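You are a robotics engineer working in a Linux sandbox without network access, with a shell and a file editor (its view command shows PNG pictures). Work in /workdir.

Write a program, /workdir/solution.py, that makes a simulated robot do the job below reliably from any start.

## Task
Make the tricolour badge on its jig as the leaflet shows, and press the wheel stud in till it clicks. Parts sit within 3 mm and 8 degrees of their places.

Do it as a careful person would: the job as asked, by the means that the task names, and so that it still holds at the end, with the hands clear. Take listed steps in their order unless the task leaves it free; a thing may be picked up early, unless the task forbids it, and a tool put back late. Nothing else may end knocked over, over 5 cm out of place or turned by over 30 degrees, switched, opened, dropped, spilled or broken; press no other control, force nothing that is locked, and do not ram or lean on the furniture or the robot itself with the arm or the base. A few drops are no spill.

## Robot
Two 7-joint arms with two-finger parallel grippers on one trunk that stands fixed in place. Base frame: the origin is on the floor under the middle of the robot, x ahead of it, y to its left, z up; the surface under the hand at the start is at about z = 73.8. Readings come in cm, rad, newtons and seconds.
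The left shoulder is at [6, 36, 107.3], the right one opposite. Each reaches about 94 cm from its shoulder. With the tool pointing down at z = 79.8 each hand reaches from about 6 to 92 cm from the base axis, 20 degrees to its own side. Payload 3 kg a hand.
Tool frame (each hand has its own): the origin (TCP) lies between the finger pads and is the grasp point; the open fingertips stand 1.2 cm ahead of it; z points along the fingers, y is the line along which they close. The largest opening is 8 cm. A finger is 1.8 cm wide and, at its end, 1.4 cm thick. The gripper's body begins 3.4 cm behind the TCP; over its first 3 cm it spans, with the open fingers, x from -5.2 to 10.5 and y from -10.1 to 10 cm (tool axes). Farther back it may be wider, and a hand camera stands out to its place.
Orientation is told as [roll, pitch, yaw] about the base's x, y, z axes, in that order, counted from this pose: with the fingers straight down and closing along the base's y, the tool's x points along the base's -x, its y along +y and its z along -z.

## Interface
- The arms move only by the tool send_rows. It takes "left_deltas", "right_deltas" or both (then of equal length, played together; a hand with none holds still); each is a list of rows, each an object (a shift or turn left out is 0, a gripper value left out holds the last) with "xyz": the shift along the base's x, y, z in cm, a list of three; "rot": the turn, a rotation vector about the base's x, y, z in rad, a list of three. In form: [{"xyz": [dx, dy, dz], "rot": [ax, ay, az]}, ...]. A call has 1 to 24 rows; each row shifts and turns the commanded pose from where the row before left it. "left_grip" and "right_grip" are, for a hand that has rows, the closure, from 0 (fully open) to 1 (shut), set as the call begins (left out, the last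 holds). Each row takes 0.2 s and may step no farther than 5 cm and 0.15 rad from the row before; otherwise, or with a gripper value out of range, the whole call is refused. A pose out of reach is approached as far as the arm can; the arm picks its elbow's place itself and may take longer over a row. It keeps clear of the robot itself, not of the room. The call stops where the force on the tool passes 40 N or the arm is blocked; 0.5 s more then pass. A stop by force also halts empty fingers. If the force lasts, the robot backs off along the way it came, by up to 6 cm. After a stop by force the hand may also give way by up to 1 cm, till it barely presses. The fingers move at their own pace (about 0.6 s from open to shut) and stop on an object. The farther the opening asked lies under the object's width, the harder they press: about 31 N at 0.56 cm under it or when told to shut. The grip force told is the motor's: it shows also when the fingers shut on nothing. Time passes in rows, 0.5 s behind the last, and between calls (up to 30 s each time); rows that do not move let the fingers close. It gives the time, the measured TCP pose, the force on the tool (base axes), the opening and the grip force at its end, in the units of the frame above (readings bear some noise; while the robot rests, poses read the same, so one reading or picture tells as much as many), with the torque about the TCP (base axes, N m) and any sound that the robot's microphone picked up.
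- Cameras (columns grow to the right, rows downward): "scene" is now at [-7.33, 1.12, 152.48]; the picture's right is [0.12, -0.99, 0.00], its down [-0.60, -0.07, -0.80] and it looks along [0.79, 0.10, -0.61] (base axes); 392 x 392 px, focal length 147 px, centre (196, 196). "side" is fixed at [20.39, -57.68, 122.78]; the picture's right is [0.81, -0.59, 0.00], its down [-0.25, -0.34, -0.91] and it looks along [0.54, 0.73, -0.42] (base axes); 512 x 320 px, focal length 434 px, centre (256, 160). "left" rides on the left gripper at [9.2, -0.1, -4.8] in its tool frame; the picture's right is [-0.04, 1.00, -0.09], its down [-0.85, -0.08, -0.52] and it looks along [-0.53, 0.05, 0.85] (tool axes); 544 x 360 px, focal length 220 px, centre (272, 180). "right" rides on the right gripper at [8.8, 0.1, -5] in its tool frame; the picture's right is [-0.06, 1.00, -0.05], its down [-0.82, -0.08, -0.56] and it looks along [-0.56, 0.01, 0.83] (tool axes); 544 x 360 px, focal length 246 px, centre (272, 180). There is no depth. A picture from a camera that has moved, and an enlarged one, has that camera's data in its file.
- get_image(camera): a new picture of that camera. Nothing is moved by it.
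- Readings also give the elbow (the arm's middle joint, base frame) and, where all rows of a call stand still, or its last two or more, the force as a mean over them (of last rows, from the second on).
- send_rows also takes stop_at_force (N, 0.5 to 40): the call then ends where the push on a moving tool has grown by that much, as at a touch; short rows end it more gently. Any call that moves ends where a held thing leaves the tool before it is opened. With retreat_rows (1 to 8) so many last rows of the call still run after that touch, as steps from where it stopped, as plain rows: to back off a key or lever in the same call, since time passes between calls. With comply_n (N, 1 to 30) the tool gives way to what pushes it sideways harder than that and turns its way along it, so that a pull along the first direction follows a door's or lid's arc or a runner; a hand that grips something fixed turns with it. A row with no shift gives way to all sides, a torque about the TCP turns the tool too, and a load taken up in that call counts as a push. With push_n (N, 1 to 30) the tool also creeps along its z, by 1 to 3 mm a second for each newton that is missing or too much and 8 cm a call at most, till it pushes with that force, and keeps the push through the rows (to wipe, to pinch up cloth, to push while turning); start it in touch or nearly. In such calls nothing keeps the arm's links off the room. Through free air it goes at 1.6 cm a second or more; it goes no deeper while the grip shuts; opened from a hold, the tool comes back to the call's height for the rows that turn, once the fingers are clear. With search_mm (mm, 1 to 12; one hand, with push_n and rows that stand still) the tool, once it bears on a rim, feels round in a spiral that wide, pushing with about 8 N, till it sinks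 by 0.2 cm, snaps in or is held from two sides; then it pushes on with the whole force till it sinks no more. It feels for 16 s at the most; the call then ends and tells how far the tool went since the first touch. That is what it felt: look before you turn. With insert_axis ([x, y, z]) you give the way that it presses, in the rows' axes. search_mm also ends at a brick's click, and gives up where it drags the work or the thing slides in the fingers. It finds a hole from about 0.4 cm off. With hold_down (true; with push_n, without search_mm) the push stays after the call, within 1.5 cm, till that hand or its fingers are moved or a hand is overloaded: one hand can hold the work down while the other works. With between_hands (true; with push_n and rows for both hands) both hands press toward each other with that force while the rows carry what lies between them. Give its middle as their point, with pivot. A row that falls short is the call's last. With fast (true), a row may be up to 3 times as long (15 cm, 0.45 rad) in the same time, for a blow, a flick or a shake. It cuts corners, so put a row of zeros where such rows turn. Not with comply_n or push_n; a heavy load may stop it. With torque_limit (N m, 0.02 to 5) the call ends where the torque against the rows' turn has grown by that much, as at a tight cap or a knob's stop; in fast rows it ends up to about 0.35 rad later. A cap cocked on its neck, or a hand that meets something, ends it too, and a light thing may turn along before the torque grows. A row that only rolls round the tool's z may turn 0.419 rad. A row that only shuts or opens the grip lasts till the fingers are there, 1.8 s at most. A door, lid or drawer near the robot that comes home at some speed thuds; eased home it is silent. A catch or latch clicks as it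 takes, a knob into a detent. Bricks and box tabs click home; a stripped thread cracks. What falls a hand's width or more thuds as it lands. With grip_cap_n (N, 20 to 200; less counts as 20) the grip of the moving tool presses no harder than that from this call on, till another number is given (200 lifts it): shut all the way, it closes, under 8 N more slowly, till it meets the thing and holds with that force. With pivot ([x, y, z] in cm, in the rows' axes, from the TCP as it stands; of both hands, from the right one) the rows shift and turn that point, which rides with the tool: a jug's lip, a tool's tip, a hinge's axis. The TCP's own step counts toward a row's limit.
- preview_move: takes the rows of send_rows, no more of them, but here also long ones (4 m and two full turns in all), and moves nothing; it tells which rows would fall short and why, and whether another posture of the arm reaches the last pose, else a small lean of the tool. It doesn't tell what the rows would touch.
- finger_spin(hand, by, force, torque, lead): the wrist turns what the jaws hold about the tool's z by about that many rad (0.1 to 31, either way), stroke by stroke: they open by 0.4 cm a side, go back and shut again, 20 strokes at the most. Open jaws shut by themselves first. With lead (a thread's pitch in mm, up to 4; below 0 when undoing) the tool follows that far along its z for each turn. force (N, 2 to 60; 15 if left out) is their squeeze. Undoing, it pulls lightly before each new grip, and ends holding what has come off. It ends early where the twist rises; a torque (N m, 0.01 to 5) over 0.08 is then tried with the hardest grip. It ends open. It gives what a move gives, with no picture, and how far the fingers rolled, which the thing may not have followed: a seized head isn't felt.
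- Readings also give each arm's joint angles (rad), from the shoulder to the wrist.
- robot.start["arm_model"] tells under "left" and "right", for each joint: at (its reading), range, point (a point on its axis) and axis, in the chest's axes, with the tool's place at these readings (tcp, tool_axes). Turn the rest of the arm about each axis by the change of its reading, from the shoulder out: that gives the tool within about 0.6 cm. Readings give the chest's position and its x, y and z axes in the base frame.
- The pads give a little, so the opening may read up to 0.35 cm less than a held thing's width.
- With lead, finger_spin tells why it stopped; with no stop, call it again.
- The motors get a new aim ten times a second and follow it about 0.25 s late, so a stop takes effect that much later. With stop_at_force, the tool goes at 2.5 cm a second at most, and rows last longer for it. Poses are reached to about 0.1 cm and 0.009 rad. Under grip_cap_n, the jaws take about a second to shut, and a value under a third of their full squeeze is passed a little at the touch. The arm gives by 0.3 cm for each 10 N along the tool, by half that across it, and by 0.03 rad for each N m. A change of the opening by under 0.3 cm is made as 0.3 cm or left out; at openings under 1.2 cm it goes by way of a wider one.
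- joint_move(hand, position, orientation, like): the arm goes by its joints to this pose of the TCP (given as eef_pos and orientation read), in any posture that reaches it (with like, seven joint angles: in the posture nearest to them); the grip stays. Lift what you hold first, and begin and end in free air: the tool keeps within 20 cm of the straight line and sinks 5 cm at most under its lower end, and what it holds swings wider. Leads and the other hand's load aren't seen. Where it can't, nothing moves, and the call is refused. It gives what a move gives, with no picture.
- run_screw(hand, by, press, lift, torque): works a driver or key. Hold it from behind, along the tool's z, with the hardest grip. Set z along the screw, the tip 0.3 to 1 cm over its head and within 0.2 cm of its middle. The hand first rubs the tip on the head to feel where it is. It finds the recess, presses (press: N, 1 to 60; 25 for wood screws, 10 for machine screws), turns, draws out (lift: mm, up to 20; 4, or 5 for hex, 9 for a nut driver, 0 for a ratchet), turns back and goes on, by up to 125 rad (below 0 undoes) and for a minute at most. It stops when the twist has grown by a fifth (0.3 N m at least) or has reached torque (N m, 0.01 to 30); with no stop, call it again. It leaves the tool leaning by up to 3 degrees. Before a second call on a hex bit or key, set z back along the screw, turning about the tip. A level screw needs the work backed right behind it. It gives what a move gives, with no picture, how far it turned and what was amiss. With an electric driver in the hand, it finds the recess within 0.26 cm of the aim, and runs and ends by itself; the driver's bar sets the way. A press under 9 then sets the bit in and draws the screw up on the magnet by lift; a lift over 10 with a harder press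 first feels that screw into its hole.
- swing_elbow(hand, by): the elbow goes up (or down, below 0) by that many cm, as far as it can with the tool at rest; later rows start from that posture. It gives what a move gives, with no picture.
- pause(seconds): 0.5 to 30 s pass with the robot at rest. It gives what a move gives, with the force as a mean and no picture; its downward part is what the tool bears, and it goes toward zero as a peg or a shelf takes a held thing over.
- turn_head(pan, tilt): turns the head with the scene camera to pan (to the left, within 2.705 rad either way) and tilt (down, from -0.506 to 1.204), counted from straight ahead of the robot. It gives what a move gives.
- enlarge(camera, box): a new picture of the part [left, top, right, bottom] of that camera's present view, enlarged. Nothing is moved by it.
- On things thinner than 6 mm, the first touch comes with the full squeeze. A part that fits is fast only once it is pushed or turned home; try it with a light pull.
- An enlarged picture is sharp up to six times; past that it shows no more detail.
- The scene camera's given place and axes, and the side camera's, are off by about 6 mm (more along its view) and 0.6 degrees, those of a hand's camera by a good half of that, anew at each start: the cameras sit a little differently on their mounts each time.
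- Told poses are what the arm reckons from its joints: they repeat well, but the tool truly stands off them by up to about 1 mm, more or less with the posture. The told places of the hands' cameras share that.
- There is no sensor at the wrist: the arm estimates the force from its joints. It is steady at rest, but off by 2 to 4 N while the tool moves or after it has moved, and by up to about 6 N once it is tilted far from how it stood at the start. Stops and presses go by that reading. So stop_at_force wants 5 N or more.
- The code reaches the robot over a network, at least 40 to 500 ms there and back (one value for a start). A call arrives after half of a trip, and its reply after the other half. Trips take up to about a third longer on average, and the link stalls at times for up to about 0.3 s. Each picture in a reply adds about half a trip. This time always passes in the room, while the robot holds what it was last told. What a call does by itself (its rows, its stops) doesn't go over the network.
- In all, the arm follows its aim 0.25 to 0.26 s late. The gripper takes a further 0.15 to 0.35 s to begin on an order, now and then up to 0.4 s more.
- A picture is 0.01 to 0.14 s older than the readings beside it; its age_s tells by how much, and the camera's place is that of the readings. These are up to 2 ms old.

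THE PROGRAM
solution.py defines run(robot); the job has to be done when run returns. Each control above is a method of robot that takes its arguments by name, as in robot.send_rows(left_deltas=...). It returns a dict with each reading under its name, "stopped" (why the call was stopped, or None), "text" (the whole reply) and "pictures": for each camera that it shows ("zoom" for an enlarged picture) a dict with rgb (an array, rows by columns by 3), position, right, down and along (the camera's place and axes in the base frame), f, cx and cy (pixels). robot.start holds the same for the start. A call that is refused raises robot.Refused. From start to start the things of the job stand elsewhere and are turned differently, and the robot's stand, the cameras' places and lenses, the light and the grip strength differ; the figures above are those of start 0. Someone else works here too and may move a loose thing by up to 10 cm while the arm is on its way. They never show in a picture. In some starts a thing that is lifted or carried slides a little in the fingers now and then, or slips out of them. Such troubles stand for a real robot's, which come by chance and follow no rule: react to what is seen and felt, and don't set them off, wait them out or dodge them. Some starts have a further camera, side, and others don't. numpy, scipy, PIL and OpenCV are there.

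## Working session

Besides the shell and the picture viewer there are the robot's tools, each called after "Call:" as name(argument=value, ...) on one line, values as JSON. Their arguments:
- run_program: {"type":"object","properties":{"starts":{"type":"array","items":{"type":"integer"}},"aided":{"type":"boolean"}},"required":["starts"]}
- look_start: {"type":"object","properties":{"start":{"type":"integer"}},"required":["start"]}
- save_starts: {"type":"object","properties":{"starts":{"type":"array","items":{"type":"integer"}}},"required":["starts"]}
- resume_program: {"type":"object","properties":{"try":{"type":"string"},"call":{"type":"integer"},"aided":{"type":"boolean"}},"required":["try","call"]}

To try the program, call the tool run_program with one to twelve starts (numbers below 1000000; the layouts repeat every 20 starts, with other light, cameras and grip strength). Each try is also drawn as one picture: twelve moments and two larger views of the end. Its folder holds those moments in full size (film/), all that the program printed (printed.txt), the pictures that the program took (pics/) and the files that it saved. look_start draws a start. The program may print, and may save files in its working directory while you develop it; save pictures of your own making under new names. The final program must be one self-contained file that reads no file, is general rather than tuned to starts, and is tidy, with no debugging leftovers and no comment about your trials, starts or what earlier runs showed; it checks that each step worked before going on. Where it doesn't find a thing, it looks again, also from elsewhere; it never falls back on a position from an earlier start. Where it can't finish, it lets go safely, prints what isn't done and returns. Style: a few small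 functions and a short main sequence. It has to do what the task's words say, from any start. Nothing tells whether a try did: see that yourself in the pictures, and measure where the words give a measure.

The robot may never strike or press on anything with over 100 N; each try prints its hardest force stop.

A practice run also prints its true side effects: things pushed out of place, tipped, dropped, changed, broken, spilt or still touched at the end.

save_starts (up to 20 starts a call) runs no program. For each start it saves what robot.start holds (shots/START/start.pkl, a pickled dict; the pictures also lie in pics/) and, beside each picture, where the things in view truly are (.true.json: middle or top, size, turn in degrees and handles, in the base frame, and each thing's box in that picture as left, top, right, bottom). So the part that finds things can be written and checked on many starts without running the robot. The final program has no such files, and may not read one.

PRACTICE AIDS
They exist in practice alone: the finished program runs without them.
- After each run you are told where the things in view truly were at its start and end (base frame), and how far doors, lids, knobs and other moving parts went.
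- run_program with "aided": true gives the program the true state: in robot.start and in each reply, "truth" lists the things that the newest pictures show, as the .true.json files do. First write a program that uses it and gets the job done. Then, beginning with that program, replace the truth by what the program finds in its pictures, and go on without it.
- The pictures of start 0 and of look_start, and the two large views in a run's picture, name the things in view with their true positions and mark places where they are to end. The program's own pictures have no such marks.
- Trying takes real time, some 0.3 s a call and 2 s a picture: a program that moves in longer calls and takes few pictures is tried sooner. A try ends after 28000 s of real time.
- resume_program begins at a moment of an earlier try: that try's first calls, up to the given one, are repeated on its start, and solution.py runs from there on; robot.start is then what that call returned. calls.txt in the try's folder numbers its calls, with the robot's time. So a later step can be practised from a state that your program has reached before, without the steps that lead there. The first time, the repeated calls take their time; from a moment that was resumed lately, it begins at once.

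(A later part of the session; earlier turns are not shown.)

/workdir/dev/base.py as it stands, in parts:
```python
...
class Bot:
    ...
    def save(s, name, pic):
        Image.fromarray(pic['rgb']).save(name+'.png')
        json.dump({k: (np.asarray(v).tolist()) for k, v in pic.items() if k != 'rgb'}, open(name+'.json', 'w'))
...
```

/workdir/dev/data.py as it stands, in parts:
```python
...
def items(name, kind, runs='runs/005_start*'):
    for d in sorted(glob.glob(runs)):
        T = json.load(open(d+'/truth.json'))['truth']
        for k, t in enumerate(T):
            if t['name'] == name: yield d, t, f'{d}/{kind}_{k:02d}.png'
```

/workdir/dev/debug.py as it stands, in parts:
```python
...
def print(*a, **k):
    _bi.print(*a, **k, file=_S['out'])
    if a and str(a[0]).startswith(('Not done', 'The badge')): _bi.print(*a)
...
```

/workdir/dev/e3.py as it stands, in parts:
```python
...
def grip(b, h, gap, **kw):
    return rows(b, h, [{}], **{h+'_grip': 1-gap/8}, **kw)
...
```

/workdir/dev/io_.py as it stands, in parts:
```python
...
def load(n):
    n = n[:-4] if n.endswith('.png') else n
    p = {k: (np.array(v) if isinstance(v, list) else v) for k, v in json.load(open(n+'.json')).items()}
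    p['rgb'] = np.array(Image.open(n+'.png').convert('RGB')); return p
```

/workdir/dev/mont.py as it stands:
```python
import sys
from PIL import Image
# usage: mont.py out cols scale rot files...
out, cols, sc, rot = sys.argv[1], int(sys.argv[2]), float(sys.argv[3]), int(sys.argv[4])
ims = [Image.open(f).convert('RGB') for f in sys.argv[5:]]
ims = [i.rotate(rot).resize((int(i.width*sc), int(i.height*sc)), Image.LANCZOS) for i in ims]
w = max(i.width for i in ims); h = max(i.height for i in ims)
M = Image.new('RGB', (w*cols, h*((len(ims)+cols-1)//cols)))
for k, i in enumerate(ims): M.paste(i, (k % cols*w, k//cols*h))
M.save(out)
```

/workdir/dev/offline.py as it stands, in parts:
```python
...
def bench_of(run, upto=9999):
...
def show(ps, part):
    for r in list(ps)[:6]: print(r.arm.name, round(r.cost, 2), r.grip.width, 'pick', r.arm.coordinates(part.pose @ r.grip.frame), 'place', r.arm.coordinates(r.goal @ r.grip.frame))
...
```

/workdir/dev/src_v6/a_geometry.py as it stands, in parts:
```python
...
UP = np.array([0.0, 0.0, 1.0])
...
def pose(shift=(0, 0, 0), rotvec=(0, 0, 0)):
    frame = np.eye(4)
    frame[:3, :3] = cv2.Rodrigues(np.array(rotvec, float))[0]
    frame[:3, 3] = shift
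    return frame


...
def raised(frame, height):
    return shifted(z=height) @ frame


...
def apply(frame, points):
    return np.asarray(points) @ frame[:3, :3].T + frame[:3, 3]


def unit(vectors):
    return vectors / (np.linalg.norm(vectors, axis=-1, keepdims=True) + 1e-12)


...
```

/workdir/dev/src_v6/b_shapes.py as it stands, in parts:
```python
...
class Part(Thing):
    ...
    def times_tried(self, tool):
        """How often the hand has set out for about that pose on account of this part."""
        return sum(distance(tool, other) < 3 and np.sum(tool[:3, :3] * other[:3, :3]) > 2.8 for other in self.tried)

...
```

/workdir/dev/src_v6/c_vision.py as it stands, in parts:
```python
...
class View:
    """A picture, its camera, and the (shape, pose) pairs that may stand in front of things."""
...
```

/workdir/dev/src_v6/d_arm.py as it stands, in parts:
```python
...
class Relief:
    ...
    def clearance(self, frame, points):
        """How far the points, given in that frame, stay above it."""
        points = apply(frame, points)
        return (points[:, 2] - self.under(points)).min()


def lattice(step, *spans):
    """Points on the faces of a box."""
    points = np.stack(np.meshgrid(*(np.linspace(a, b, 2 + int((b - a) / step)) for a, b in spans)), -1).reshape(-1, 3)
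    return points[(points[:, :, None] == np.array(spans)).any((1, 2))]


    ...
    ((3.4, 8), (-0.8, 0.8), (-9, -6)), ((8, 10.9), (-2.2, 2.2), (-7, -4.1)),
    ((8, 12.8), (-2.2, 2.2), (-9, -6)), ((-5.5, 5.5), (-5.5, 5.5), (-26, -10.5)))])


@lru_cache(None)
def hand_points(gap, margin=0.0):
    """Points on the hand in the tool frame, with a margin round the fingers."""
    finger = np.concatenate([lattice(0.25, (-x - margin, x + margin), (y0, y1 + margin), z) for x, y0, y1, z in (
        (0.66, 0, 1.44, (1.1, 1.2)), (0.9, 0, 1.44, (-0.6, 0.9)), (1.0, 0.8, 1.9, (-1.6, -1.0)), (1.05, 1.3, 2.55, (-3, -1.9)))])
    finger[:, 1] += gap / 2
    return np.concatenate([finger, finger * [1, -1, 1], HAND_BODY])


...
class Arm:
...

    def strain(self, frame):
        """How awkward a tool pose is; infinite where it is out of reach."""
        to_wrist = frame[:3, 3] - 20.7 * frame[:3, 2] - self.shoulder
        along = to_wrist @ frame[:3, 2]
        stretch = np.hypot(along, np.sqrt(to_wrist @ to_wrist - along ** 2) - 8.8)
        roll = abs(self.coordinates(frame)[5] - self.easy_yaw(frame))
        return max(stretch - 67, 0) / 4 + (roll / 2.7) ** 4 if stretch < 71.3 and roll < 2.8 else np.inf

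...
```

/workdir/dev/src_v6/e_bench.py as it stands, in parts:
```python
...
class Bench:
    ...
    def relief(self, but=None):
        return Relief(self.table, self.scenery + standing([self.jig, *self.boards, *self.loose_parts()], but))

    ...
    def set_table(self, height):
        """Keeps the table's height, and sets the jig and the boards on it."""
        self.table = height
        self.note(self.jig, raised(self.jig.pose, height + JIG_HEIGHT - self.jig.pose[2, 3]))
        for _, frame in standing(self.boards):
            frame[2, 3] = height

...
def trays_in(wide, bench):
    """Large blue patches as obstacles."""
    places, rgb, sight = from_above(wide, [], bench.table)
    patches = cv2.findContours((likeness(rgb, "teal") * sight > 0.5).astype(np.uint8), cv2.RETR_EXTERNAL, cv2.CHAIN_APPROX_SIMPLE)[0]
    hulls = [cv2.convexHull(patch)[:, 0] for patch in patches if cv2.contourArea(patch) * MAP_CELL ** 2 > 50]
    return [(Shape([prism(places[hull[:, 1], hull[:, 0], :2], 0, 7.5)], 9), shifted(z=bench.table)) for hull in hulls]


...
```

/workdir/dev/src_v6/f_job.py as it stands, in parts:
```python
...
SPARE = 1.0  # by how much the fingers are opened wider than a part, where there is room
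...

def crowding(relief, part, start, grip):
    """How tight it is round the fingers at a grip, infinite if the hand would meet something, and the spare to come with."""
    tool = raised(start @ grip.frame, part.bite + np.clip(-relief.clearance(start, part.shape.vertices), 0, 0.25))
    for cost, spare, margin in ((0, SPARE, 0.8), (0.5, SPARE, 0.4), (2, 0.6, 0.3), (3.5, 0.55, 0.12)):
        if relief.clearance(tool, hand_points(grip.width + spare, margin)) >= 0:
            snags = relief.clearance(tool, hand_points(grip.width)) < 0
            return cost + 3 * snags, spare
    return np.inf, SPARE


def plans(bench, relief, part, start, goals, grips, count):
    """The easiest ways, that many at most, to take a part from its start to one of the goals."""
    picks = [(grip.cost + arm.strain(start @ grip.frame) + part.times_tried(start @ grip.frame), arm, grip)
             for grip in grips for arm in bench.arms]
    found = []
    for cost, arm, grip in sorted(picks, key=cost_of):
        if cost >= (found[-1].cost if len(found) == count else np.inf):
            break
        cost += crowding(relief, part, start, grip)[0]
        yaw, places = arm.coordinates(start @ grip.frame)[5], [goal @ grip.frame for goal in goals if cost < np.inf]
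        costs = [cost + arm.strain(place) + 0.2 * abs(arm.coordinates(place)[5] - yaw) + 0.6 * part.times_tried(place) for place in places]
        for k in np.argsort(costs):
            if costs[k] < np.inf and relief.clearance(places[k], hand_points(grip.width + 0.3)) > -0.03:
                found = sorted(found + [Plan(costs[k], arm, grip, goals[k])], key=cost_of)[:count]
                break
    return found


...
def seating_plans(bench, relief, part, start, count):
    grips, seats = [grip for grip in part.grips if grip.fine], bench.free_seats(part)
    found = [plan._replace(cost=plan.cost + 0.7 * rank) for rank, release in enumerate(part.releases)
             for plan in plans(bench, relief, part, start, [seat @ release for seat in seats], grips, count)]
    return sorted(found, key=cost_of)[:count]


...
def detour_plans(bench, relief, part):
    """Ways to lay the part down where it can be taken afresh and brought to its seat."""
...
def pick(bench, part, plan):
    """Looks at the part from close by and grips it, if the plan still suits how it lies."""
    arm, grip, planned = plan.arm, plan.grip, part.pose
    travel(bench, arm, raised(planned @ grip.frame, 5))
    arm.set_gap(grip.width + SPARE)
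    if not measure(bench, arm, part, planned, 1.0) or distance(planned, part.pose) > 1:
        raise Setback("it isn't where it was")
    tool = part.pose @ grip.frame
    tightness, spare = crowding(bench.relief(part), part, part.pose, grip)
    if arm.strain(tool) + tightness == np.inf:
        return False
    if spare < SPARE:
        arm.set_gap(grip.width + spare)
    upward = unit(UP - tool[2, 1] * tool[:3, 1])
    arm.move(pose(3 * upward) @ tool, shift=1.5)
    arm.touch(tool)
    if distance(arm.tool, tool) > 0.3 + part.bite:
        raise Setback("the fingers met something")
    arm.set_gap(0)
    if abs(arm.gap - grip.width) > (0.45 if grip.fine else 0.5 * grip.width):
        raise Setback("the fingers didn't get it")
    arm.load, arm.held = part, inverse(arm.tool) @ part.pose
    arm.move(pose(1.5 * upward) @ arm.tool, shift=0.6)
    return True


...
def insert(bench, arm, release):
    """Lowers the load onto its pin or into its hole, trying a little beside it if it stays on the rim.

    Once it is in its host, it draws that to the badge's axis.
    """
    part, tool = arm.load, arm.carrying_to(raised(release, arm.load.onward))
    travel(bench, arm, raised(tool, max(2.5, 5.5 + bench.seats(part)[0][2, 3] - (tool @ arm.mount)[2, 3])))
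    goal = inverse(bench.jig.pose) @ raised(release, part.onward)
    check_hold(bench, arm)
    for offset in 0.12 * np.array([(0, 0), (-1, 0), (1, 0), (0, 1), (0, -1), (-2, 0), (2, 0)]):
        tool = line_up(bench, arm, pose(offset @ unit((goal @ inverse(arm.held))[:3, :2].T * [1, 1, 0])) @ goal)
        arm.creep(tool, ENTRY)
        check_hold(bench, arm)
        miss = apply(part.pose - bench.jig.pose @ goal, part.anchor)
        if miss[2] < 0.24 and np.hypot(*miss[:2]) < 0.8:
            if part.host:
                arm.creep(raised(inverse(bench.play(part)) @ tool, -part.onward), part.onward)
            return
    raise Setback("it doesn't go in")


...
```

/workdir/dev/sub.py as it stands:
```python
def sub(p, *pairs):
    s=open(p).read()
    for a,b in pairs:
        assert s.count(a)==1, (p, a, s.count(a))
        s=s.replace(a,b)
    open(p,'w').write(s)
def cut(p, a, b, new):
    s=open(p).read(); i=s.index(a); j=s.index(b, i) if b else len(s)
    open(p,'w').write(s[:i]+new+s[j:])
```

```bash
cd /workdir/runs/027_start70; python ../../dev/mont.py /tmp/m.png 2 0.9 0 o149.jpg o151.jpg o197.jpg o203.jpg; grep -B8 -A2 "\[385\]" log.txt | cut -c1-200; grep -A75 "PLAN \[667\]" log.txt | grep -v "rows {'stop_at_force': 8} .*  $" | cut -c1-180; ls film
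```

```text
TABLE 74.22 -> 74.22
  #147 look_afresh/find rosette board: [0.61] [ 68.33 -11.67  74.13] tilt 0.1 yaw -3.4 d [-0.06  0.02 -0.09]
  #148 look_afresh/find wheel stud: [0.66] [ 77.23 -21.11  76.42] tilt 89.9 yaw -74.9 d [-0.04 -0.02  0.02]
PLAN [378] wheel stud right cost 4.89 grip [-0.61  0.    1.13] w 2.4 c 2.95 pick [ 76.27 -21.7   77.03   0.46  -0.74   3.7 ] place [73.16  8.31 81.94  0.7   0.02  1.6 ] real 839
     [381] t=623.5 right 1 rows {'grip_cap_n': 20, 'right_grip': 0.575} -> [ 76.3  -21.84  81.94] F [0.1, 0.1, 1.8] gap 3.42  
  #149 move_part/pick wheel stud: [0.73] [ 77.37 -21.22  76.41] tilt 89.6v yaw -26.6 d [ 0.14 -0.11 -0.  ]
     [384] t=628.0 right 12 rows {'stop_at_force': 8} -> [ 76.39 -21.81  77.68] F [0.2, -0.7, 3.5] gap 3.42  
     feel error [-0.01  0.03 -0.03 -0.11  0.18 -0.14]
     [385] t=629.6 right 4 rows {} -> [ 76.48 -21.87  77.7 ] F [-0.1, -0.7, 2.2] gap 3.42 STOP stopped in row 4 (right hand): the arm was blocked (hand on something outside); the commanded pose is now
wheel stud: stopped in row 4 (right hand): the arm was blocked (hand on something outside); the commanded pose is now the measured one
     [386] t=630.9 right 1 rows {'grip_cap_n': 20, 'right_grip': 0.49750000000000005} -> [ 76.47 -21.87  77.7 ] F [-0.1, -0.8, 2.3] gap 4.0  
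PLAN [667] wheel stud right cost 19.52 grip [-0.61  0.    1.13] w 2.4 c 2.95 pick [ 76.27 -21.67  77.     0.46  -0.74   3.7 ] place [72.69  9.32 81.94 -0.43 -0.55 -0.66] real 1389
     [670] t=1220.1 right 1 rows {'grip_cap_n': 20, 'right_grip': 0.575} -> [ 76.45 -21.92  82.  ] F [-0.4, -1.4, 1.3] gap 3.42  
  #197 move_part/pick wheel stud: [0.74] [ 77.39 -21.21  76.45] tilt 89.6v yaw -38.8 d [ 0.16 -0.13  0.05]
     feel error [-0.02 -0.02  0.01  0.1   0.18 -0.15]
     touch [-0.4, 0.0, 1.4] [ 0.06 -0.04  0.27]
     [677] t=1230.0 right 1 rows {'grip_cap_n': 20, 'right_grip': 1.0} -> [ 76.47 -21.91  77.38] F [0.3, 0.4, 1.1] gap 2.27  
  #198 insert/check_hold wheel stud: [0.71] [73.31  9.12 87.09] tilt 0.4 yaw -36.8 d [0.   0.12 0.06]
  #199 check_hold/check_jig small rosette: [0.33 0.33] [73.1   9.07 79.81] tilt 0.1 yaw 20.2 d [-0.11  0.23  0.  ]
     rel [ 0.24 -0.07  6.58] [ 0.36 -0.35 10.6 ] [ 0.04 -0.1   2.09]
  #200 line_up/check_hold wheel stud: [0.68] [73.18  9.02 83.63] tilt 0.5 yaw -38.0 d [ 0.14 -0.09  0.01]
     feel error [-0.02  0.05 -0.01  0.15 -0.31 -0.27]
     feel error [-0.02  0.01  0.05 -0.13  0.05  0.16]
     feel error [ 0.11 -0.01  0.33 -0.19 -0.04  0.16]
     [687] t=1249.9 right 6 rows {'stop_at_force': 8} -> [72.35  9.75 84.12] F [-0.4, 0.2, 2.5] gap 2.27 STOP stopped in row 6 (right hand): the force on the tool changed by as muc
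     feel error [ 0.07  0.04  0.58 -0.02 -0.39 -0.23]
  #201 insert/check_hold wheel stud: [0.66] [73.17  9.08 83.08] tilt 1.0 yaw -37.8 d [-0.   -0.03  0.03]
  #202 line_up/check_hold wheel stud: [0.69] [73.22  8.96 83.54] tilt 0.6 yaw -37.8 d [-0.01  0.06 -0.03]
     feel error [ 0.03  0.01 -0.04 -0.03 -0.07 -0.16]
     feel error [-0.01  0.04  0.03 -0.03 -0.07  0.47]
     feel error [ 0.01  0.02  0.31  0.07 -0.3  -0.03]
     [694] t=1257.8 right 5 rows {'stop_at_force': 8} -> [72.47  9.57 84.08] F [-0.5, -0.5, 1.5] gap 2.27 STOP stopped in row 5 (right hand): the force on the tool changed by as mu
     feel error [ 0.08 -0.02  0.53  0.07  0.06 -0.27]
  #203 insert/check_hold wheel stud: [0.72] [73.16  9.04 83.03] tilt 1.2 yaw -37.5 d [-0.11  0.05  0.04]
  #204 line_up/check_hold wheel stud: [0.69] [73.1   9.07 83.57] tilt 0.2 yaw -37.0 d [ 0.06 -0.07 -0.02]
     feel error [ 0.05 -0.02  0.09  0.1   0.1  -0.13]
     feel error [-0.    0.03  0.03  0.06  0.06 -0.08]
     feel error [-0.01  0.06  0.3  -0.19 -0.18 -0.11]
     [702] t=1267.1 right 5 rows {'stop_at_force': 8} -> [72.21  9.86 84.1 ] F [0.0, -0.6, 2.4] gap 2.27 STOP stopped in row 5 (right hand): the force on the tool changed by as muc
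     feel error [-0.02  0.11  0.58 -0.16 -0.42 -0.08]
  #205 insert/check_hold wheel stud: [0.68] [73.05  9.24 83.08] tilt 0.8 yaw -37.7 d [ 0.06 -0.01  0.02]
  #206 line_up/check_hold wheel stud: [0.7] [73.12  9.15 83.6 ] tilt 0.9 yaw -36.9 d [-0.03  0.01  0.  ]
     feel error [-0.05 -0.08 -0.08 -0.09 -0.3  -0.02]
     feel error [ 0.04  0.08  0.08  0.41  0.17 -0.12]
     feel error [-0.    0.12  0.31 -0.05 -0.19  0.11]
     [709] t=1275.1 right 6 rows {'stop_at_force': 8} -> [72.42  9.8  84.04] F [-0.7, -0.8, 3.2] gap 2.27 STOP stopped in row 6 (right hand): the force on the tool changed by as mu
     feel error [ 0.06  0.03  0.55 -0.16 -0.54  0.11]
  #207 insert/check_hold wheel stud: [0.71] [73.21  9.22 83.07] tilt 2.0 yaw -38.5 d [-0.04  0.02  0.05]
  #208 line_up/check_hold wheel stud: [0.67] [73.02  8.96 83.55] tilt 0.9 yaw -37.4 d [ 0.06 -0.07 -0.02]
     feel error [ 0.01 -0.04  0.04 -0.07  0.24 -0.24]
     feel error [-0.    0.05  0.04  0.08 -0.25  0.27]
     feel error [ 0.03  0.01  0.31  0.02 -0.05 -0.12]
     [716] t=1283.2 right 5 rows {'stop_at_force': 8} -> [72.15  9.68 83.98] F [-0.5, -0.6, 1.9] gap 2.27 STOP stopped in row 5 (right hand): the force on the tool changed by as mu
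     feel error [-0.01  0.02  0.56 -0.13 -0.37 -0.1 ]
  #209 insert/check_hold wheel stud: [0.71] [73.01  9.03 83.05] tilt 0.3 yaw -37.9 d [-0.01  0.04  0.01]
  #210 line_up/check_hold wheel stud: [0.7] [73.31  8.83 83.56] tilt 0.7 yaw -37.1 d [-0.03  0.02  0.03]
     feel error [-0.02  0.01  0.1  -0.05  0.12 -0.1 ]
     feel error [ 0.02 -0.02 -0.06  0.07 -0.19  0.23]
     feel error [-0.09  0.01 -0.    0.07 -0.19  0.23]
     feel error [ 0.06  0.08  0.05  0.13 -0.25 -0.26]
  #211 insert/check_hold wheel stud: [0.72] [73.37  8.97 82.51] tilt 0.1 yaw -37.5 d [ 0.02 -0.03 -0.  ]
     feel error [-0.   -0.11 -0.08  0.07  0.33  0.26]
     feel error [-0.04  0.1   0.07 -0.47  0.25 -0.32]
     feel error [ 0.03 -0.01  0.   -0.06 -0.23  0.27]
00_0s.png
01_56s.png
02_91s.png
03_146s.png
04_206s.png
05_326s.png
06_452s.png
07_662s.png
08_779s.png
09_968s.png
10_1136s.png
11_1355s.png
```

View /tmp/m.png

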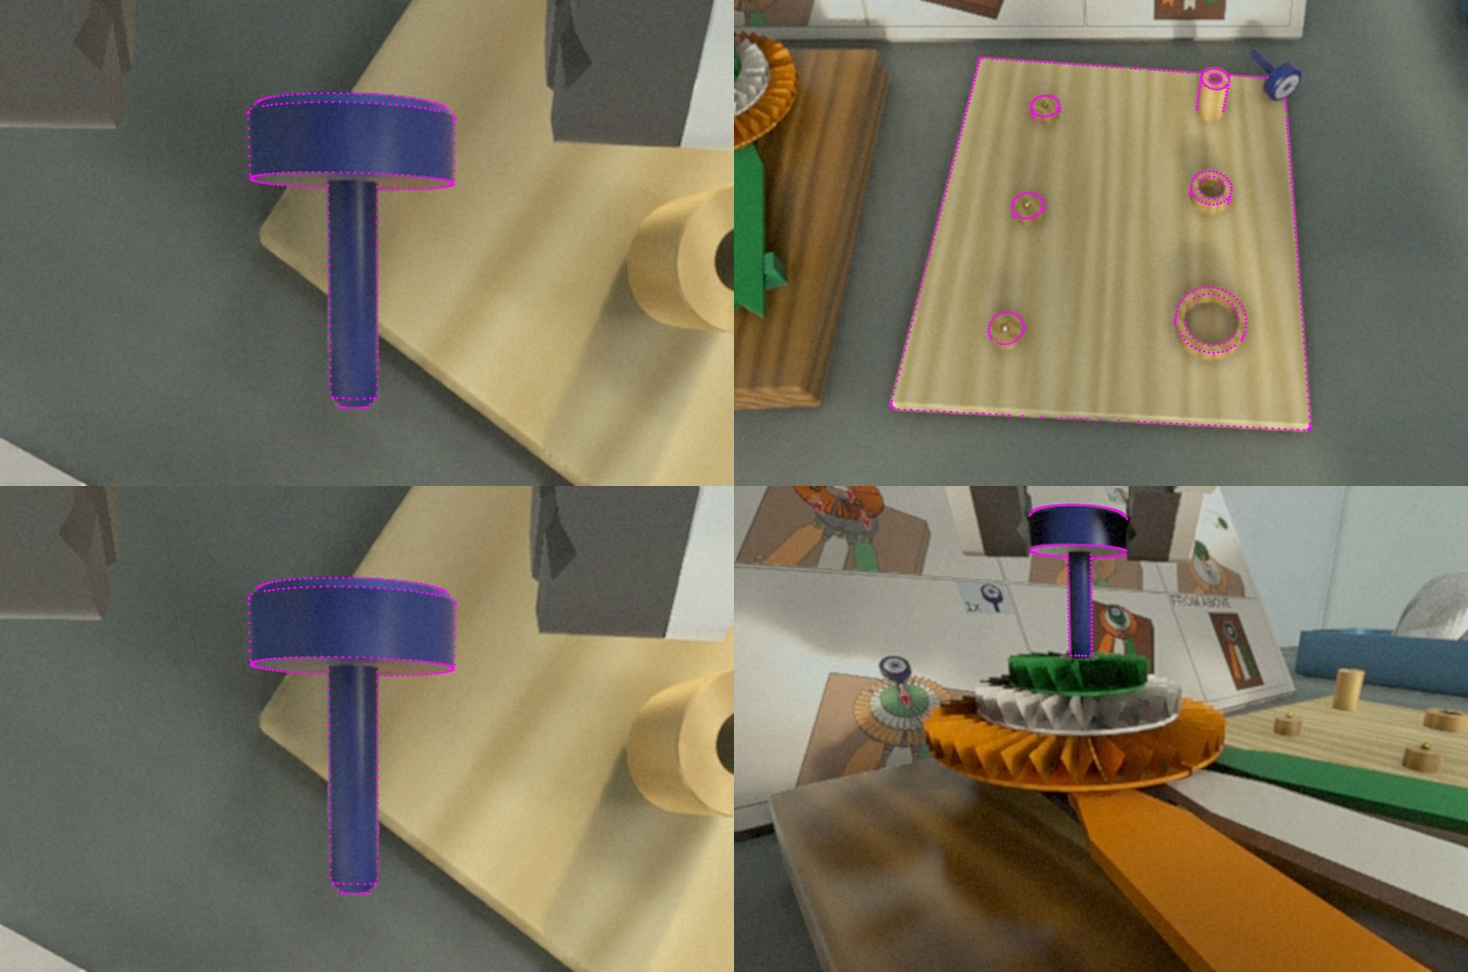

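```bash
cd /workdir; cat > /tmp/t.py <<'EOF'
exec(open('dev/offline.py').read())
np.set_printoptions(suppress=True, precision=2)
for d in sorted(glob.glob('runs/02[0-7]*')+glob.glob('runs/01[4-9]*')):
    try: L=pickle.load(open(d+'/log.pkl','rb'))
    except: continue
    st=[i for i,e in enumerate(L) if e['name']=='wheel stud' and e['who']==['insert','check_hold']]
    if len(st)<2: continue
    pk=max(i for i,e in enumerate(L) if e['name']=='wheel stud' and 'pick' in e['who'])
    st=[i for i in st if i>pk]
    if len(st)<2: continue
    h=[e for e in L[st[0]:st[-1]] if e['name']=='small rosette']
    if not h: continue
    e=h[0]; v=unit(e['cam'][:3,2]*[1,1,0]); w=np.cross(UP,v); fin=L[st[-1]]['T'][:3,3]
    f=lambda p: np.array([(p-fin)@v,(p-fin)@w])
    print(d[5:], 'camz %.2f'%e['cam'][2,2], 'score %.2f'%max(e['scores']), 'prior',f(e['guess'][:3,3]),'seen',f(e['T'][:3,3]), 'dz %.2f'%(e['T']-e['guess'])[2,3],'tries',len(st)-1, len(h))
EOF
python /tmp/t.py | sort -k3 -n; cd runs/027_start70; ls pics | grep png | head -12; python ../../dev/mont.py /tmp/m.png 2 0.5 0 relief.png ../027_start50/relief.png
```

```text
024_start51 camz -0.63 score 0.29 prior [-0.02 -0.08] seen [-0.06 -0.12] dz 0.00 tries 1 2
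027_start67 camz -0.63 score 0.37 prior [0.29 0.31] seen [0.09 0.08] dz 0.09 tries 1 2
023_start47 camz -0.60 score 0.36 prior [ 0.1  -0.03] seen [-0.04  0.02] dz 0.07 tries 1 2
023_start48 camz -0.58 score 0.36 prior [-0.03 -0.02] seen [-0.03 -0.01] dz 0.10 tries 1 2
020_start22 camz -0.55 score 0.38 prior [-0.04  0.33] seen [0.05 0.15] dz 0.12 tries 1 2
024_start54 camz -0.54 score 0.41 prior [0.29 0.12] seen [0.02 0.03] dz 0.03 tries 1 2
017_start28 camz -0.53 score 0.45 prior [0.27 0.11] seen [0.1  0.05] dz 0.03 tries 1 2
023_start44 camz -0.52 score 0.44 prior [ 0.2  -0.16] seen [-0.08 -0.05] dz 0.19 tries 1 2
018_start39 camz -0.50 score 0.44 prior [0.12 0.15] seen [0.07 0.01] dz 0.23 tries 3 1
020_start20 camz -0.50 score 0.36 prior [0.06 0.04] seen [0.03 0.05] dz 0.09 tries 1 1
027_start68 camz -0.49 score 0.33 prior [-0.13  0.14] seen [-0.21  0.07] dz 0.14 tries 2 3
021_start25 camz -0.44 score 0.23 prior [0.08 0.09] seen [ 0.3 -0. ] dz -0.17 tries 1 1
018_start38 camz -0.43 score 0.44 prior [-0.07  0.03] seen [-0.15  0.02] dz 0.04 tries 1 2
023_start46 camz -0.43 score 0.45 prior [ 0.18 -0.06] seen [ 0.04 -0.02] dz 0.10 tries 1 2
024_start59 camz -0.43 score 0.37 prior [0.09 0.18] seen [0.08 0.07] dz -0.08 tries 1 1
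021_start21 camz -0.41 score 0.31 prior [-0.29  0.04] seen [0.03 0.12] dz 0.10 tries 1 1
022_start29 camz -0.38 score 0.44 prior [ 0.33 -0.03] seen [0.21 0.02] dz 0.07 tries 1 1
017_start31 camz -0.35 score 0.53 prior [ 0.43 -0.01] seen [ 0.07 -0.04] dz 0.06 tries 1 1
024_start53 camz -0.31 score 0.38 prior [-0.01 -0.03] seen [0.03 0.05] dz -0.01 tries 1 1
027_start65 camz -0.31 score 0.39 prior [-0.04  0.01] seen [-0.07 -0.03] dz 0.10 tries 1 1
027_start70 camz -0.31 score 0.33 prior [-0.03 -0.2 ] seen [-0.27 -0.1 ] dz 0.00 tries 6 1
027_start61 camz -0.30 score 0.37 prior [0.18 0.05] seen [-0.09  0.01] dz 0.11 tries 1 1
014_start30 camz -0.26 score 0.51 prior [ 0.13 -0.03] seen [0.07 0.06] dz -0.04 tries 1 1
027_start50 camz -0.26 score 0.39 prior [0.19 0.11] seen [0.02 0.  ] dz 0.03 tries 1 1
014_start29 camz -0.25 score 0.45 prior [0.06 0.07] seen [-0.11  0.01] dz -0.00 tries 1 1
026_start50 camz -0.25 score 0.42 prior [0.27 0.18] seen [0.   0.02] dz 0.01 tries 1 1
024_start57 camz -0.24 score 0.39 prior [0.17 0.07] seen [0.01 0.08] dz 0.03 tries 1 1
027_start62 camz -0.24 score 0.44 prior [0.02 0.02] seen [-0.06  0.07] dz 0.08 tries 1 1
018_start37 camz -0.23 score 0.36 prior [-0.08 -0.15] seen [-0.24  0.  ] dz 0.22 tries 2 1
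017_start34 camz -0.22 score 0.39 prior [-0.18  0.03] seen [-0.26 -0.01] dz 0.01 tries 1 1
023_start43 camz -0.19 score 0.33 prior [0.01 0.11] seen [-0.12  0.08] dz 0.07 tries 2 1
023_start49 camz -0.19 score 0.32 prior [0.33 0.01] seen [0.06 0.04] dz -0.01 tries 1 1
027_start63 camz -0.18 score 0.39 prior [ 0.06 -0.05] seen [-0.04 -0.02] dz 0.10 tries 1 1
017_start36 camz -0.16 score 0.51 prior [0.06 0.07] seen [-0.    0.04] dz 0.11 tries 1 1
023_start45 camz -0.16 score 0.43 prior [0.07 0.01] seen [-0.03  0.04] dz 0.08 tries 1 1
017_start35 camz -0.14 score 0.42 prior [0.11 0.14] seen [-0.    0.04] dz -0.01 tries 1 1
024_start55 camz -0.14 score 0.42 prior [-0.09  0.  ] seen [-0.07  0.07] dz 0.15 tries 1 1
025_start55 camz -0.14 score 0.43 prior [0.04 0.05] seen [-0.03  0.06] dz 0.19 tries 1 1
022_start27 camz -0.13 score 0.40 prior [-0.2  -0.28] seen [-0.15 -0.06] dz -0.10 tries 1 1
017_start33 camz -0.12 score 0.44 prior [0.02 0.07] seen [-0.01  0.02] dz 0.03 tries 1 1
023_start41 camz -0.12 score 0.44 prior [0.25 0.29] seen [0.01 0.07] dz 0.11 tries 1 1
024_start58 camz -0.12 score 0.46 prior [ 0.19 -0.31] seen [-0.05 -0.01] dz -0.32 tries 1 1
027_start64 camz -0.12 score 0.38 prior [-0.06  0.11] seen [-0.02  0.02] dz 0.06 tries 1 1
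023_start42 camz -0.10 score 0.34 prior [-0.02 -0.01] seen [-0.11  0.04] dz 0.09 tries 1 1
024_start56 camz -0.10 score 0.36 prior [0.07 0.03] seen [-0.03  0.05] dz 0.16 tries 1 1
026_start56 camz -0.10 score 0.38 prior [0.07 0.01] seen [-0.12  0.02] dz 0.05 tries 1 1
023_start40 camz -0.09 score 0.42 prior [-0.03 -0.1 ] seen [-0.1   0.03] dz -0.03 tries 1 1
027_start66 camz -0.09 score 0.40 prior [ 0.11 -0.02] seen [-0.03 -0.06] dz 0.15 tries 1 1
027_start69 camz -0.09 score 0.42 prior [0.11 0.18] seen [ 0.06 -0.05] dz 0.08 tries 1 1
014_start32 camz -0.08 score 0.47 prior [0.19 0.  ] seen [ 0.06 -0.01] dz 0.10 tries 1 1
022_start24 camz -0.05 score 0.47 prior [-0.11 -0.07] seen [-0.09  0.07] dz 0.17 tries 1 1
027_start60 camz -0.05 score 0.42 prior [0.06 0.13] seen [-0.01  0.01] dz 0.21 tries 1 1
019_start27 camz -0.04 score 0.40 prior [-0.26 -0.17] seen [-0.05  0.06] dz -0.06 tries 1 1
024_start52 camz -0.02 score 0.47 prior [0.01 0.08] seen [-0.08  0.07] dz 0.10 tries 1 1
018_start34 camz 0.04 score 0.42 prior [-0.08  0.21] seen [-0.15  0.09] dz -0.01 tries 1 1
000_left.png
000_right.png
000_scene.png
000_side.png
003_zoom.png
007_zoom.png
009_zoom.png
010_zoom.png
013_zoom.png
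017_zoom.png
018_zoom.png
019_zoom.png
```

View /tmp/m.png

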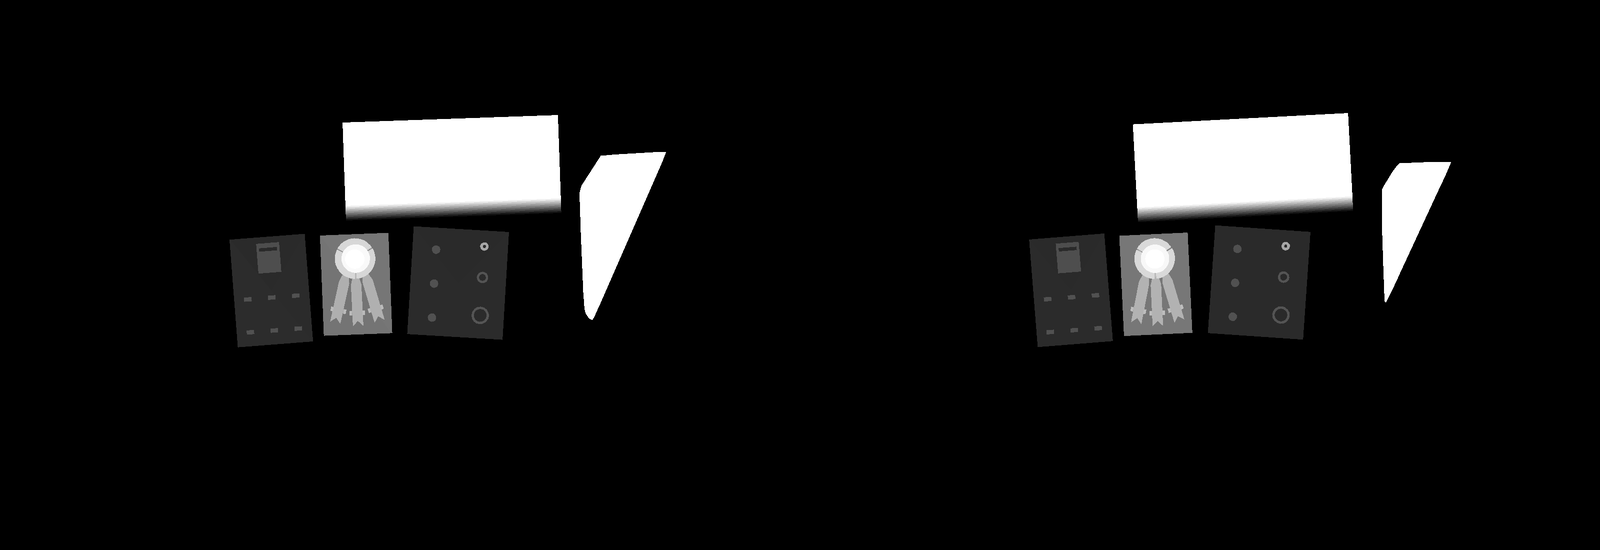

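```bash
cd /workdir/runs/027_start70; python - <<'EOF'
from PIL import Image
a=Image.open('film/08_779s.png'); print(a.size)
w,h=a.size
a=a.crop((int(w*.4),int(h*.3),int(w*.9),int(h*.7))).resize((900,720),Image.LANCZOS)
b=Image.open('pics/017_zoom.png').resize((816,540))
m=Image.new('RGB',(1716,720)); m.paste(a,(0,0)); m.paste(b,(900,0)); m.save('/tmp/m.png')
EOF
grep -A3 "\[456\]" log.txt | cut -c1-400; python - <<'EOF'
import json,glob
for f in glob.glob('/workdir/shots/10/pics/*.true.json'):
    for t in json.load(open(f))['things']:
        if t['name'] in('laundry tray','white t-shirt','flag'): print({k:v for k,v in t.items() if k in('name','centre','size','yaw','foot_top_z')})
EOF
```

```text
(640, 400)
     [456] t=779.0 right 3 rows {} -> [ 76.51 -21.8   77.67] F [0.4, -1.0, 1.1] gap 3.42 STOP stopped in row 3 (right hand): the arm was blocked (hand on something outside); the commanded pose is now the  
wheel stud: stopped in row 3 (right hand): the arm was blocked (hand on something outside); the commanded pose is now the measured one
     [457] t=780.2 right 1 rows {'grip_cap_n': 20, 'right_grip': 0.49750000000000005} -> [ 76.51 -21.81  77.68] F [0.3, -0.9, 1.1] gap 4.0  
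     joint_move 796.1 [-0.042, -0.517, -0.051, 2.578, -0.03, 1.08, -0.07] None
{'name': 'flag', 'centre': [74.3, 62.1, 75.6]}
{'name': 'flag', 'centre': [74.3, 62.1, 75.6]}
{'name': 'flag', 'centre': [74.3, 62.1, 75.6]}
{'name': 'flag', 'centre': [74.3, 62.1, 75.6]}
```

View /tmp/m.png

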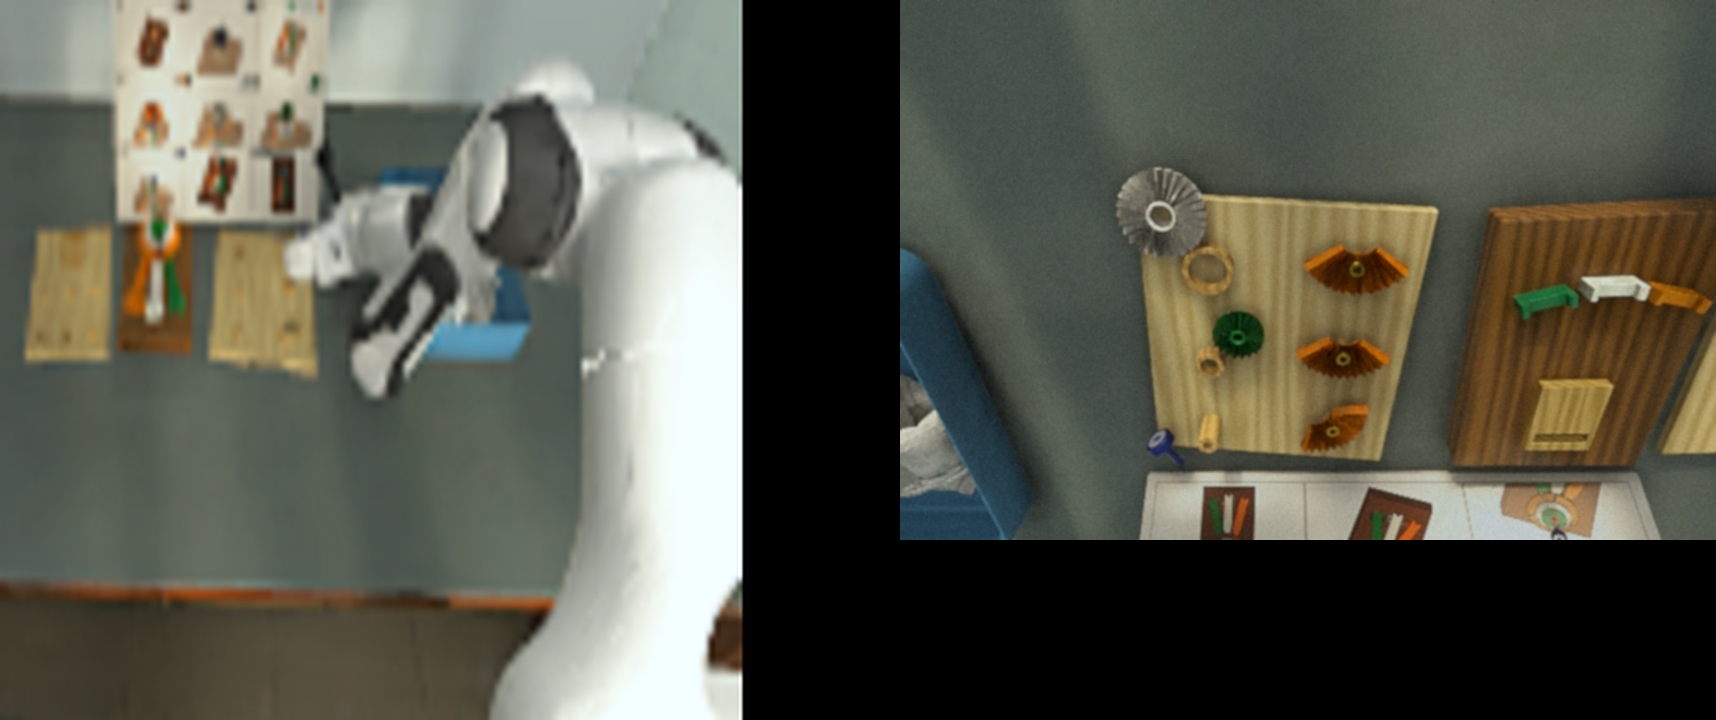

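```bash
cd /workdir; grep -c "blocked" runs/*/log.txt | grep -v ':0'; cp solution.py /tmp/sol_dev.py; cat > solution.py <<'EOF'
import numpy as np
from scipy.spatial.transform import Rotation as R
def run(robot):
    np.set_printoptions(suppress=True, precision=2)
    r=robot.pause(seconds=0.5); print(robot.start['text'][:400])
    import pickle
    m=robot.start.get('arm_model')
    print(r['right_joint angles'], r['right_elbow'], r['right_eef_pos'], r['chest position'])
    if m:
        m=m['right']; T=np.eye(4)
        for q,a,p,ax in zip(r['right_joint angles'],m['at'],m['point'],m['axis']):
            p=np.array(p); print(T[:3,:3]@p+T[:3,3]+r['chest position'], T[:3,:3]@ax)
            S=np.eye(4); S[:3,:3]=R.from_rotvec(np.array(ax)*(q-a)).as_matrix(); S[:3,3]=p-S[:3,:3]@p; T=T@S
    robot.enlarge(camera='scene', box=[200,130,360,290])
    robot.get_image(camera='side'); robot.get_image(camera='left'); robot.get_image(camera='right')
EOF
```

```text
runs/027_start70/log.txt:24
```

Call:
resume_program(try="027_start70", call=385)

```text
start 70: the program ran to its end; ended at 632 s after 5 calls; force stops 0; side effects: shirt basket is still touched; picture: runs/028_start70/film.png
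truly, at the start (base frame, cm): badge back middle [79.0, 28.3, 75.6], turned -103.0 degrees; badge tail middle [62.9, 20.6, 76.1], turned -82.0 degrees; badge tail middle [62.4, 29.6, 75.8], turned -65.0 degrees; badge tail middle [62.6, 25.6, 76.1], turned 110.0 degrees; pleated fan middle [61.8, -6.6, 76.3], turned -94.0 degrees; pleated fan middle [68.6, -7.0, 76.3], turned -94.0 degrees; pleated fan middle [75.3, -7.2, 76.3], turned -47.0 degrees; large rosette middle [58.2, -18.8, 75.7], turned 17.0 degrees; small rosette middle [66.9, -14.4, 75.7], turned 177.0 degrees; wheel stud middle [78.1, -20.7, 76.3], turned 32.0 degrees; rosette board middle [68.4, -11.8, 76.0], turned -94.0 degrees; tail board middle [67.0, 25.7, 75.1], turned -85.0 degrees; badge jig middle [68.1, 8.7, 76.3], turned -88.0 degrees; badge leaflet middle [91.3, -2.3, 87.5], turned -88.0 degrees
truly, at the end (base frame, cm): badge tail middle [65.7, 11.7, 78.1], turned -102.0 degrees; badge tail middle [65.2, 8.6, 78.1], turned -87.0 degrees; badge tail middle [65.9, 5.6, 78.1], turned -74.0 degrees; pleated fan middle [72.1, 6.8, 78.7], turned 150.0 degrees; pleated fan middle [75.7, 9.0, 78.7], turned -87.0 degrees; pleated fan middle [72.0, 11.0, 78.7], turned 31.0 degrees; large rosette middle [73.4, 8.8, 79.2], turned 16.0 degrees; small rosette middle [73.4, 8.9, 79.9], turned -178.0 degrees; wheel stud middle [78.1, -20.7, 76.3], turned -58.0 degrees; rosette board middle [68.4, -11.8, 76.0], turned -94.0 degrees; badge leaflet middle [91.3, -2.3, 87.5], turned -88.0 degrees; white t-shirt middle [75.4, -47.2, 78.1], its own corners (two of the hem, then the upper outer ends) [[75.1, -41.0, 74.7], [75.8, -47.3, 74.7], [66.2, -51.4, 74.7], [83.0, -42.0, 74.7]], the middle of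 its top edge [75.4, -56.2, 74.9], 19% lying open; laundry tray middle [74.8, -47.1, 76.9], turned -88.0 degrees; badge jig middle [68.1, 8.7, 76.3], turned -88.0 degrees; tail board middle [67.2, 25.4, 75.1], turned -84.0 degrees
time: 629.6
left_eef_pos: [44.1, 39.37, 107.33]
left_orientation: [-0.003, 0.002, -0.003]
left_ft_force: [0.6, 2.9, -3.0]
left_ft_torque: [-0.26, 0.11, 0.17]
left_finger_gap: 4.17
left_grasp_force: 0.0
left_joint angles: [0.143, -0.524, -0.215, 2.573, -0.117, 1.087, 0.007]
left_elbow: [-2.5, 38.99, 138.73]
right_eef_pos: [76.49, -21.86, 77.71]
right_orientation: [0.011, 0.887, -2.571]
right_ft_for
[-0.061, 1.031, 0.082, 1.714, -0.834, -0.536, -2.836] [37.3, -37.31, 116.49] [76.48, -21.86, 77.71] [0.0, 0.01, 107.31]
[  6.   -35.99 107.31] [0. 0. 1.]
[  6.   -35.99 107.31] [0.06 1.   0.  ]
[ 33.05 -37.64 123.55] [ 0.86 -0.05  0.51]
[ 37.32 -37.22 116.5 ] [0.02 1.   0.07]
[ 59.85 -35.39  84.38] [ 0.39  0.06 -0.92]
[ 59.85 -35.39  84.38] [-0.67  0.7  -0.24]
[ 69.93 -25.88  84.11] [ 0.66  0.41 -0.63]
```

```bash
cd /workdir; cat > /tmp/e.py <<'EOF'
exec(open('dev/sub.py').read())
sub('src/d_arm.py',
 ('''((-5.5, 5.5), (-5.5, 5.5), (-26, -10.5)))])
''', '''((-5.5, 5.5), (-5.5, 5.5), (-26, -10.5)))])
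KNUCKLE = lattice(0.9, (-5.5, 5.5), (-5.5, 5.5), (-5, 0))  # the lower half of the joint at the forearm's end
KNUCKLE_BEHIND, KNUCKLE_BESIDE = 20.7, 8.8  # its place, from the TCP and from the tool's axis
'''),
 ('''    def strain(self, frame):''', '''    def knuckle(self, frame):
        """About where the knuckle is at a tool pose, with the forearm pointing steeply down."""
        wrist, axis = apply(frame, -KNUCKLE_BEHIND * UP), frame[:3, 2]
        ahead = unit((wrist - self.shoulder) * [1, 1, 0])
        hinge = unit(np.cross(ahead - 2 * UP, axis))
        return pose(wrist + KNUCKLE_BESIDE * np.cross(hinge, axis) * np.sign(hinge @ np.cross(UP, ahead)))

    def strain(self, frame):'''),
 ("frame[:3, 3] - 20.7 * frame[:3, 2] - self.shoulder", "apply(frame, -KNUCKLE_BEHIND * UP) - self.shoulder"),
 ("along ** 2) - 8.8)", "along ** 2) - KNUCKLE_BESIDE)"))
cut('src/f_job.py', 'def crowding', 'def plans', '''def crowding(relief, part, start, arm, grip):
    """How tight it is round the fingers at a grip, infinite if the arm would meet something, and the spare to come with."""
    tool = raised(start @ grip.frame, part.bite + np.clip(-relief.clearance(start, part.shape.vertices), 0, 0.25))
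    if relief.clearance(arm.knuckle(tool), KNUCKLE) >= 0:
        for cost, spare, margin in ((0, SPARE, 0.8), (0.5, SPARE, 0.4), (2, 0.6, 0.3), (3.5, 0.55, 0.12)):
            if relief.clearance(tool, hand_points(grip.width + spare, margin)) >= 0:
                snags = relief.clearance(tool, hand_points(grip.width)) < 0
                return cost + 3 * snags, spare
    return np.inf, SPARE


''')
sub('src/f_job.py',
 ('crowding(relief, part, start, grip)[0]', 'crowding(relief, part, start, arm, grip)[0]'),
 ('part, part.pose, grip)', 'part, part.pose, arm, grip)'),
 ('''             for grip in grips for arm in bench.arms]''', '''             for grip in grips if part.times_tried(start @ grip.frame) < 4 for arm in bench.arms]'''),
 ('(1, 0), (0, 1), (0, -1), (-2, 0), (2, 0)]', '(1, 0), (-2, 0), (0, 1), (0, -1), (2, 0)]'))
EOF
python /tmp/e.py; ./build.sh dev
cat > /tmp/t.py <<'EOF'
exec(open('dev/offline.py').read())
np.set_printoptions(suppress=True, precision=2)
b, L = bench_of('027_start70', 148)
b.set_table(74.22)
b.scenery += trays_in(View(load('runs/027_start70/pics/017_zoom.png')), b)
part=b.stud; r=b.relief(part)
show(seating_plans(b,r,part,part.pose,10),part); print('detour'); show(detour_plans(b,r,part),part)
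EOF
python /tmp/t.py; grep -B3 -A6 "PLAN \[361\]" runs/027_start70/log.txt | cut -c1-200; grep "survey wheel" runs/027_start70/log.txt;  grep -E "PLAN.*stud" runs/02[67]_start50/log.txt | cut -c1-220
```

```text
right 5.39 2.4 pick [ 76.37 -21.64  77.14   0.37  -0.59   3.7 ] place [73.17  8.19 81.82  0.87  0.03  1.6 ]
detour
right 4.86 2.4 pick [ 76.56 -21.52  76.88   0.37  -0.59   3.7 ] place [46.52  0.84 75.98 -0.35 -0.6   2.62]
right 5.11 2.4 pick [ 76.6  -21.5   76.91   0.32  -0.52   3.7 ] place [46.56  0.82 76.01 -0.31 -0.53  2.62]
right 5.21 2.4 pick [ 76.37 -21.64  77.14   0.37  -0.59   3.7 ] place [46.32  0.95 76.25 -0.35 -0.6   2.62]
right 5.46 2.4 pick [ 76.43 -21.6   77.2    0.32  -0.52   3.7 ] place [46.38  0.92 76.3  -0.31 -0.53  2.62]
right 6.41 2.4 pick [ 76.72 -21.42  76.98   0.18  -0.29   0.56] place [48.73 -1.3  76.08  0.3   0.17  2.09]
right 6.76 2.4 pick [ 76.62 -21.49  77.31   0.18  -0.29   0.56] place [48.79 -1.41 76.41  0.3   0.17  2.09]
TRI small rosette [ 0.04 -0.1   0.03] [ 0.06 -0.09 -1.89]
SEAT small rosette True [-0.   -0.11 -0.  ] [ 0.   -0.01 -2.03]
PLAN none wheel stud
PLAN [361] wheel stud right cost 15.38 grip [-0.69  0.14  0.44] w 2.6 c 7.78 pick [ 77.96 -21.87  75.84   0.21   0.05   0.03] place [48.69  1.23 76.21 -0.15 -0.14  3.61] real 818
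     [363] t=589.8 right 1 rows {'grip_cap_n': 20, 'right_grip': 0.55} -> [ 77.89 -21.81  80.77] F [1.4, -1.3, -0.6] gap 3.61  
  #145 move_part/pick wheel stud: [0.38 0.7 ] [ 77.29 -21.15  76.39] tilt 90.0 yaw 123.3 d [-0.97  0.35  1.22]
wheel stud: it isn't where it was
     [365] t=592.0 right 1 rows {'grip_cap_n': 20, 'right_grip': 0.47375} -> [ 77.89 -21.81  80.77] F [1.5, -1.2, -0.6] gap 4.2  
  #146 look_afresh/find jig: [0.54] [73.13  8.92 77.61] tilt 0.1 yaw 2.0 d [-0.16 -0.14  0.01]
TABLE 74.22 -> 74.22
  #010 run/survey wheel stud: [0.49] [ 78.88 -21.72  74.54] tilt 88.8v yaw 97.1 d [ 0.77 -0.84 -1.52]
runs/026_start50/log.txt:PLAN [364] wheel stud right cost 4.99 grip [-0.61  0.    1.13] w 2.4 c 2.95 pick [ 76.53 -22.06  76.57   0.52  -0.76   3.75] place [73.25  8.46 81.96  0.7   0.03  1.62] real 732
runs/027_start50/log.txt:PLAN [335] wheel stud right cost 6.41 grip [-0.61  0.    1.13] w 2.4 c 2.95 pick [ 76.38 -21.86  76.84   0.46  -0.73   3.7 ] place [73.26  8.41 81.95  0.7   0.04  1.62] real 889
```

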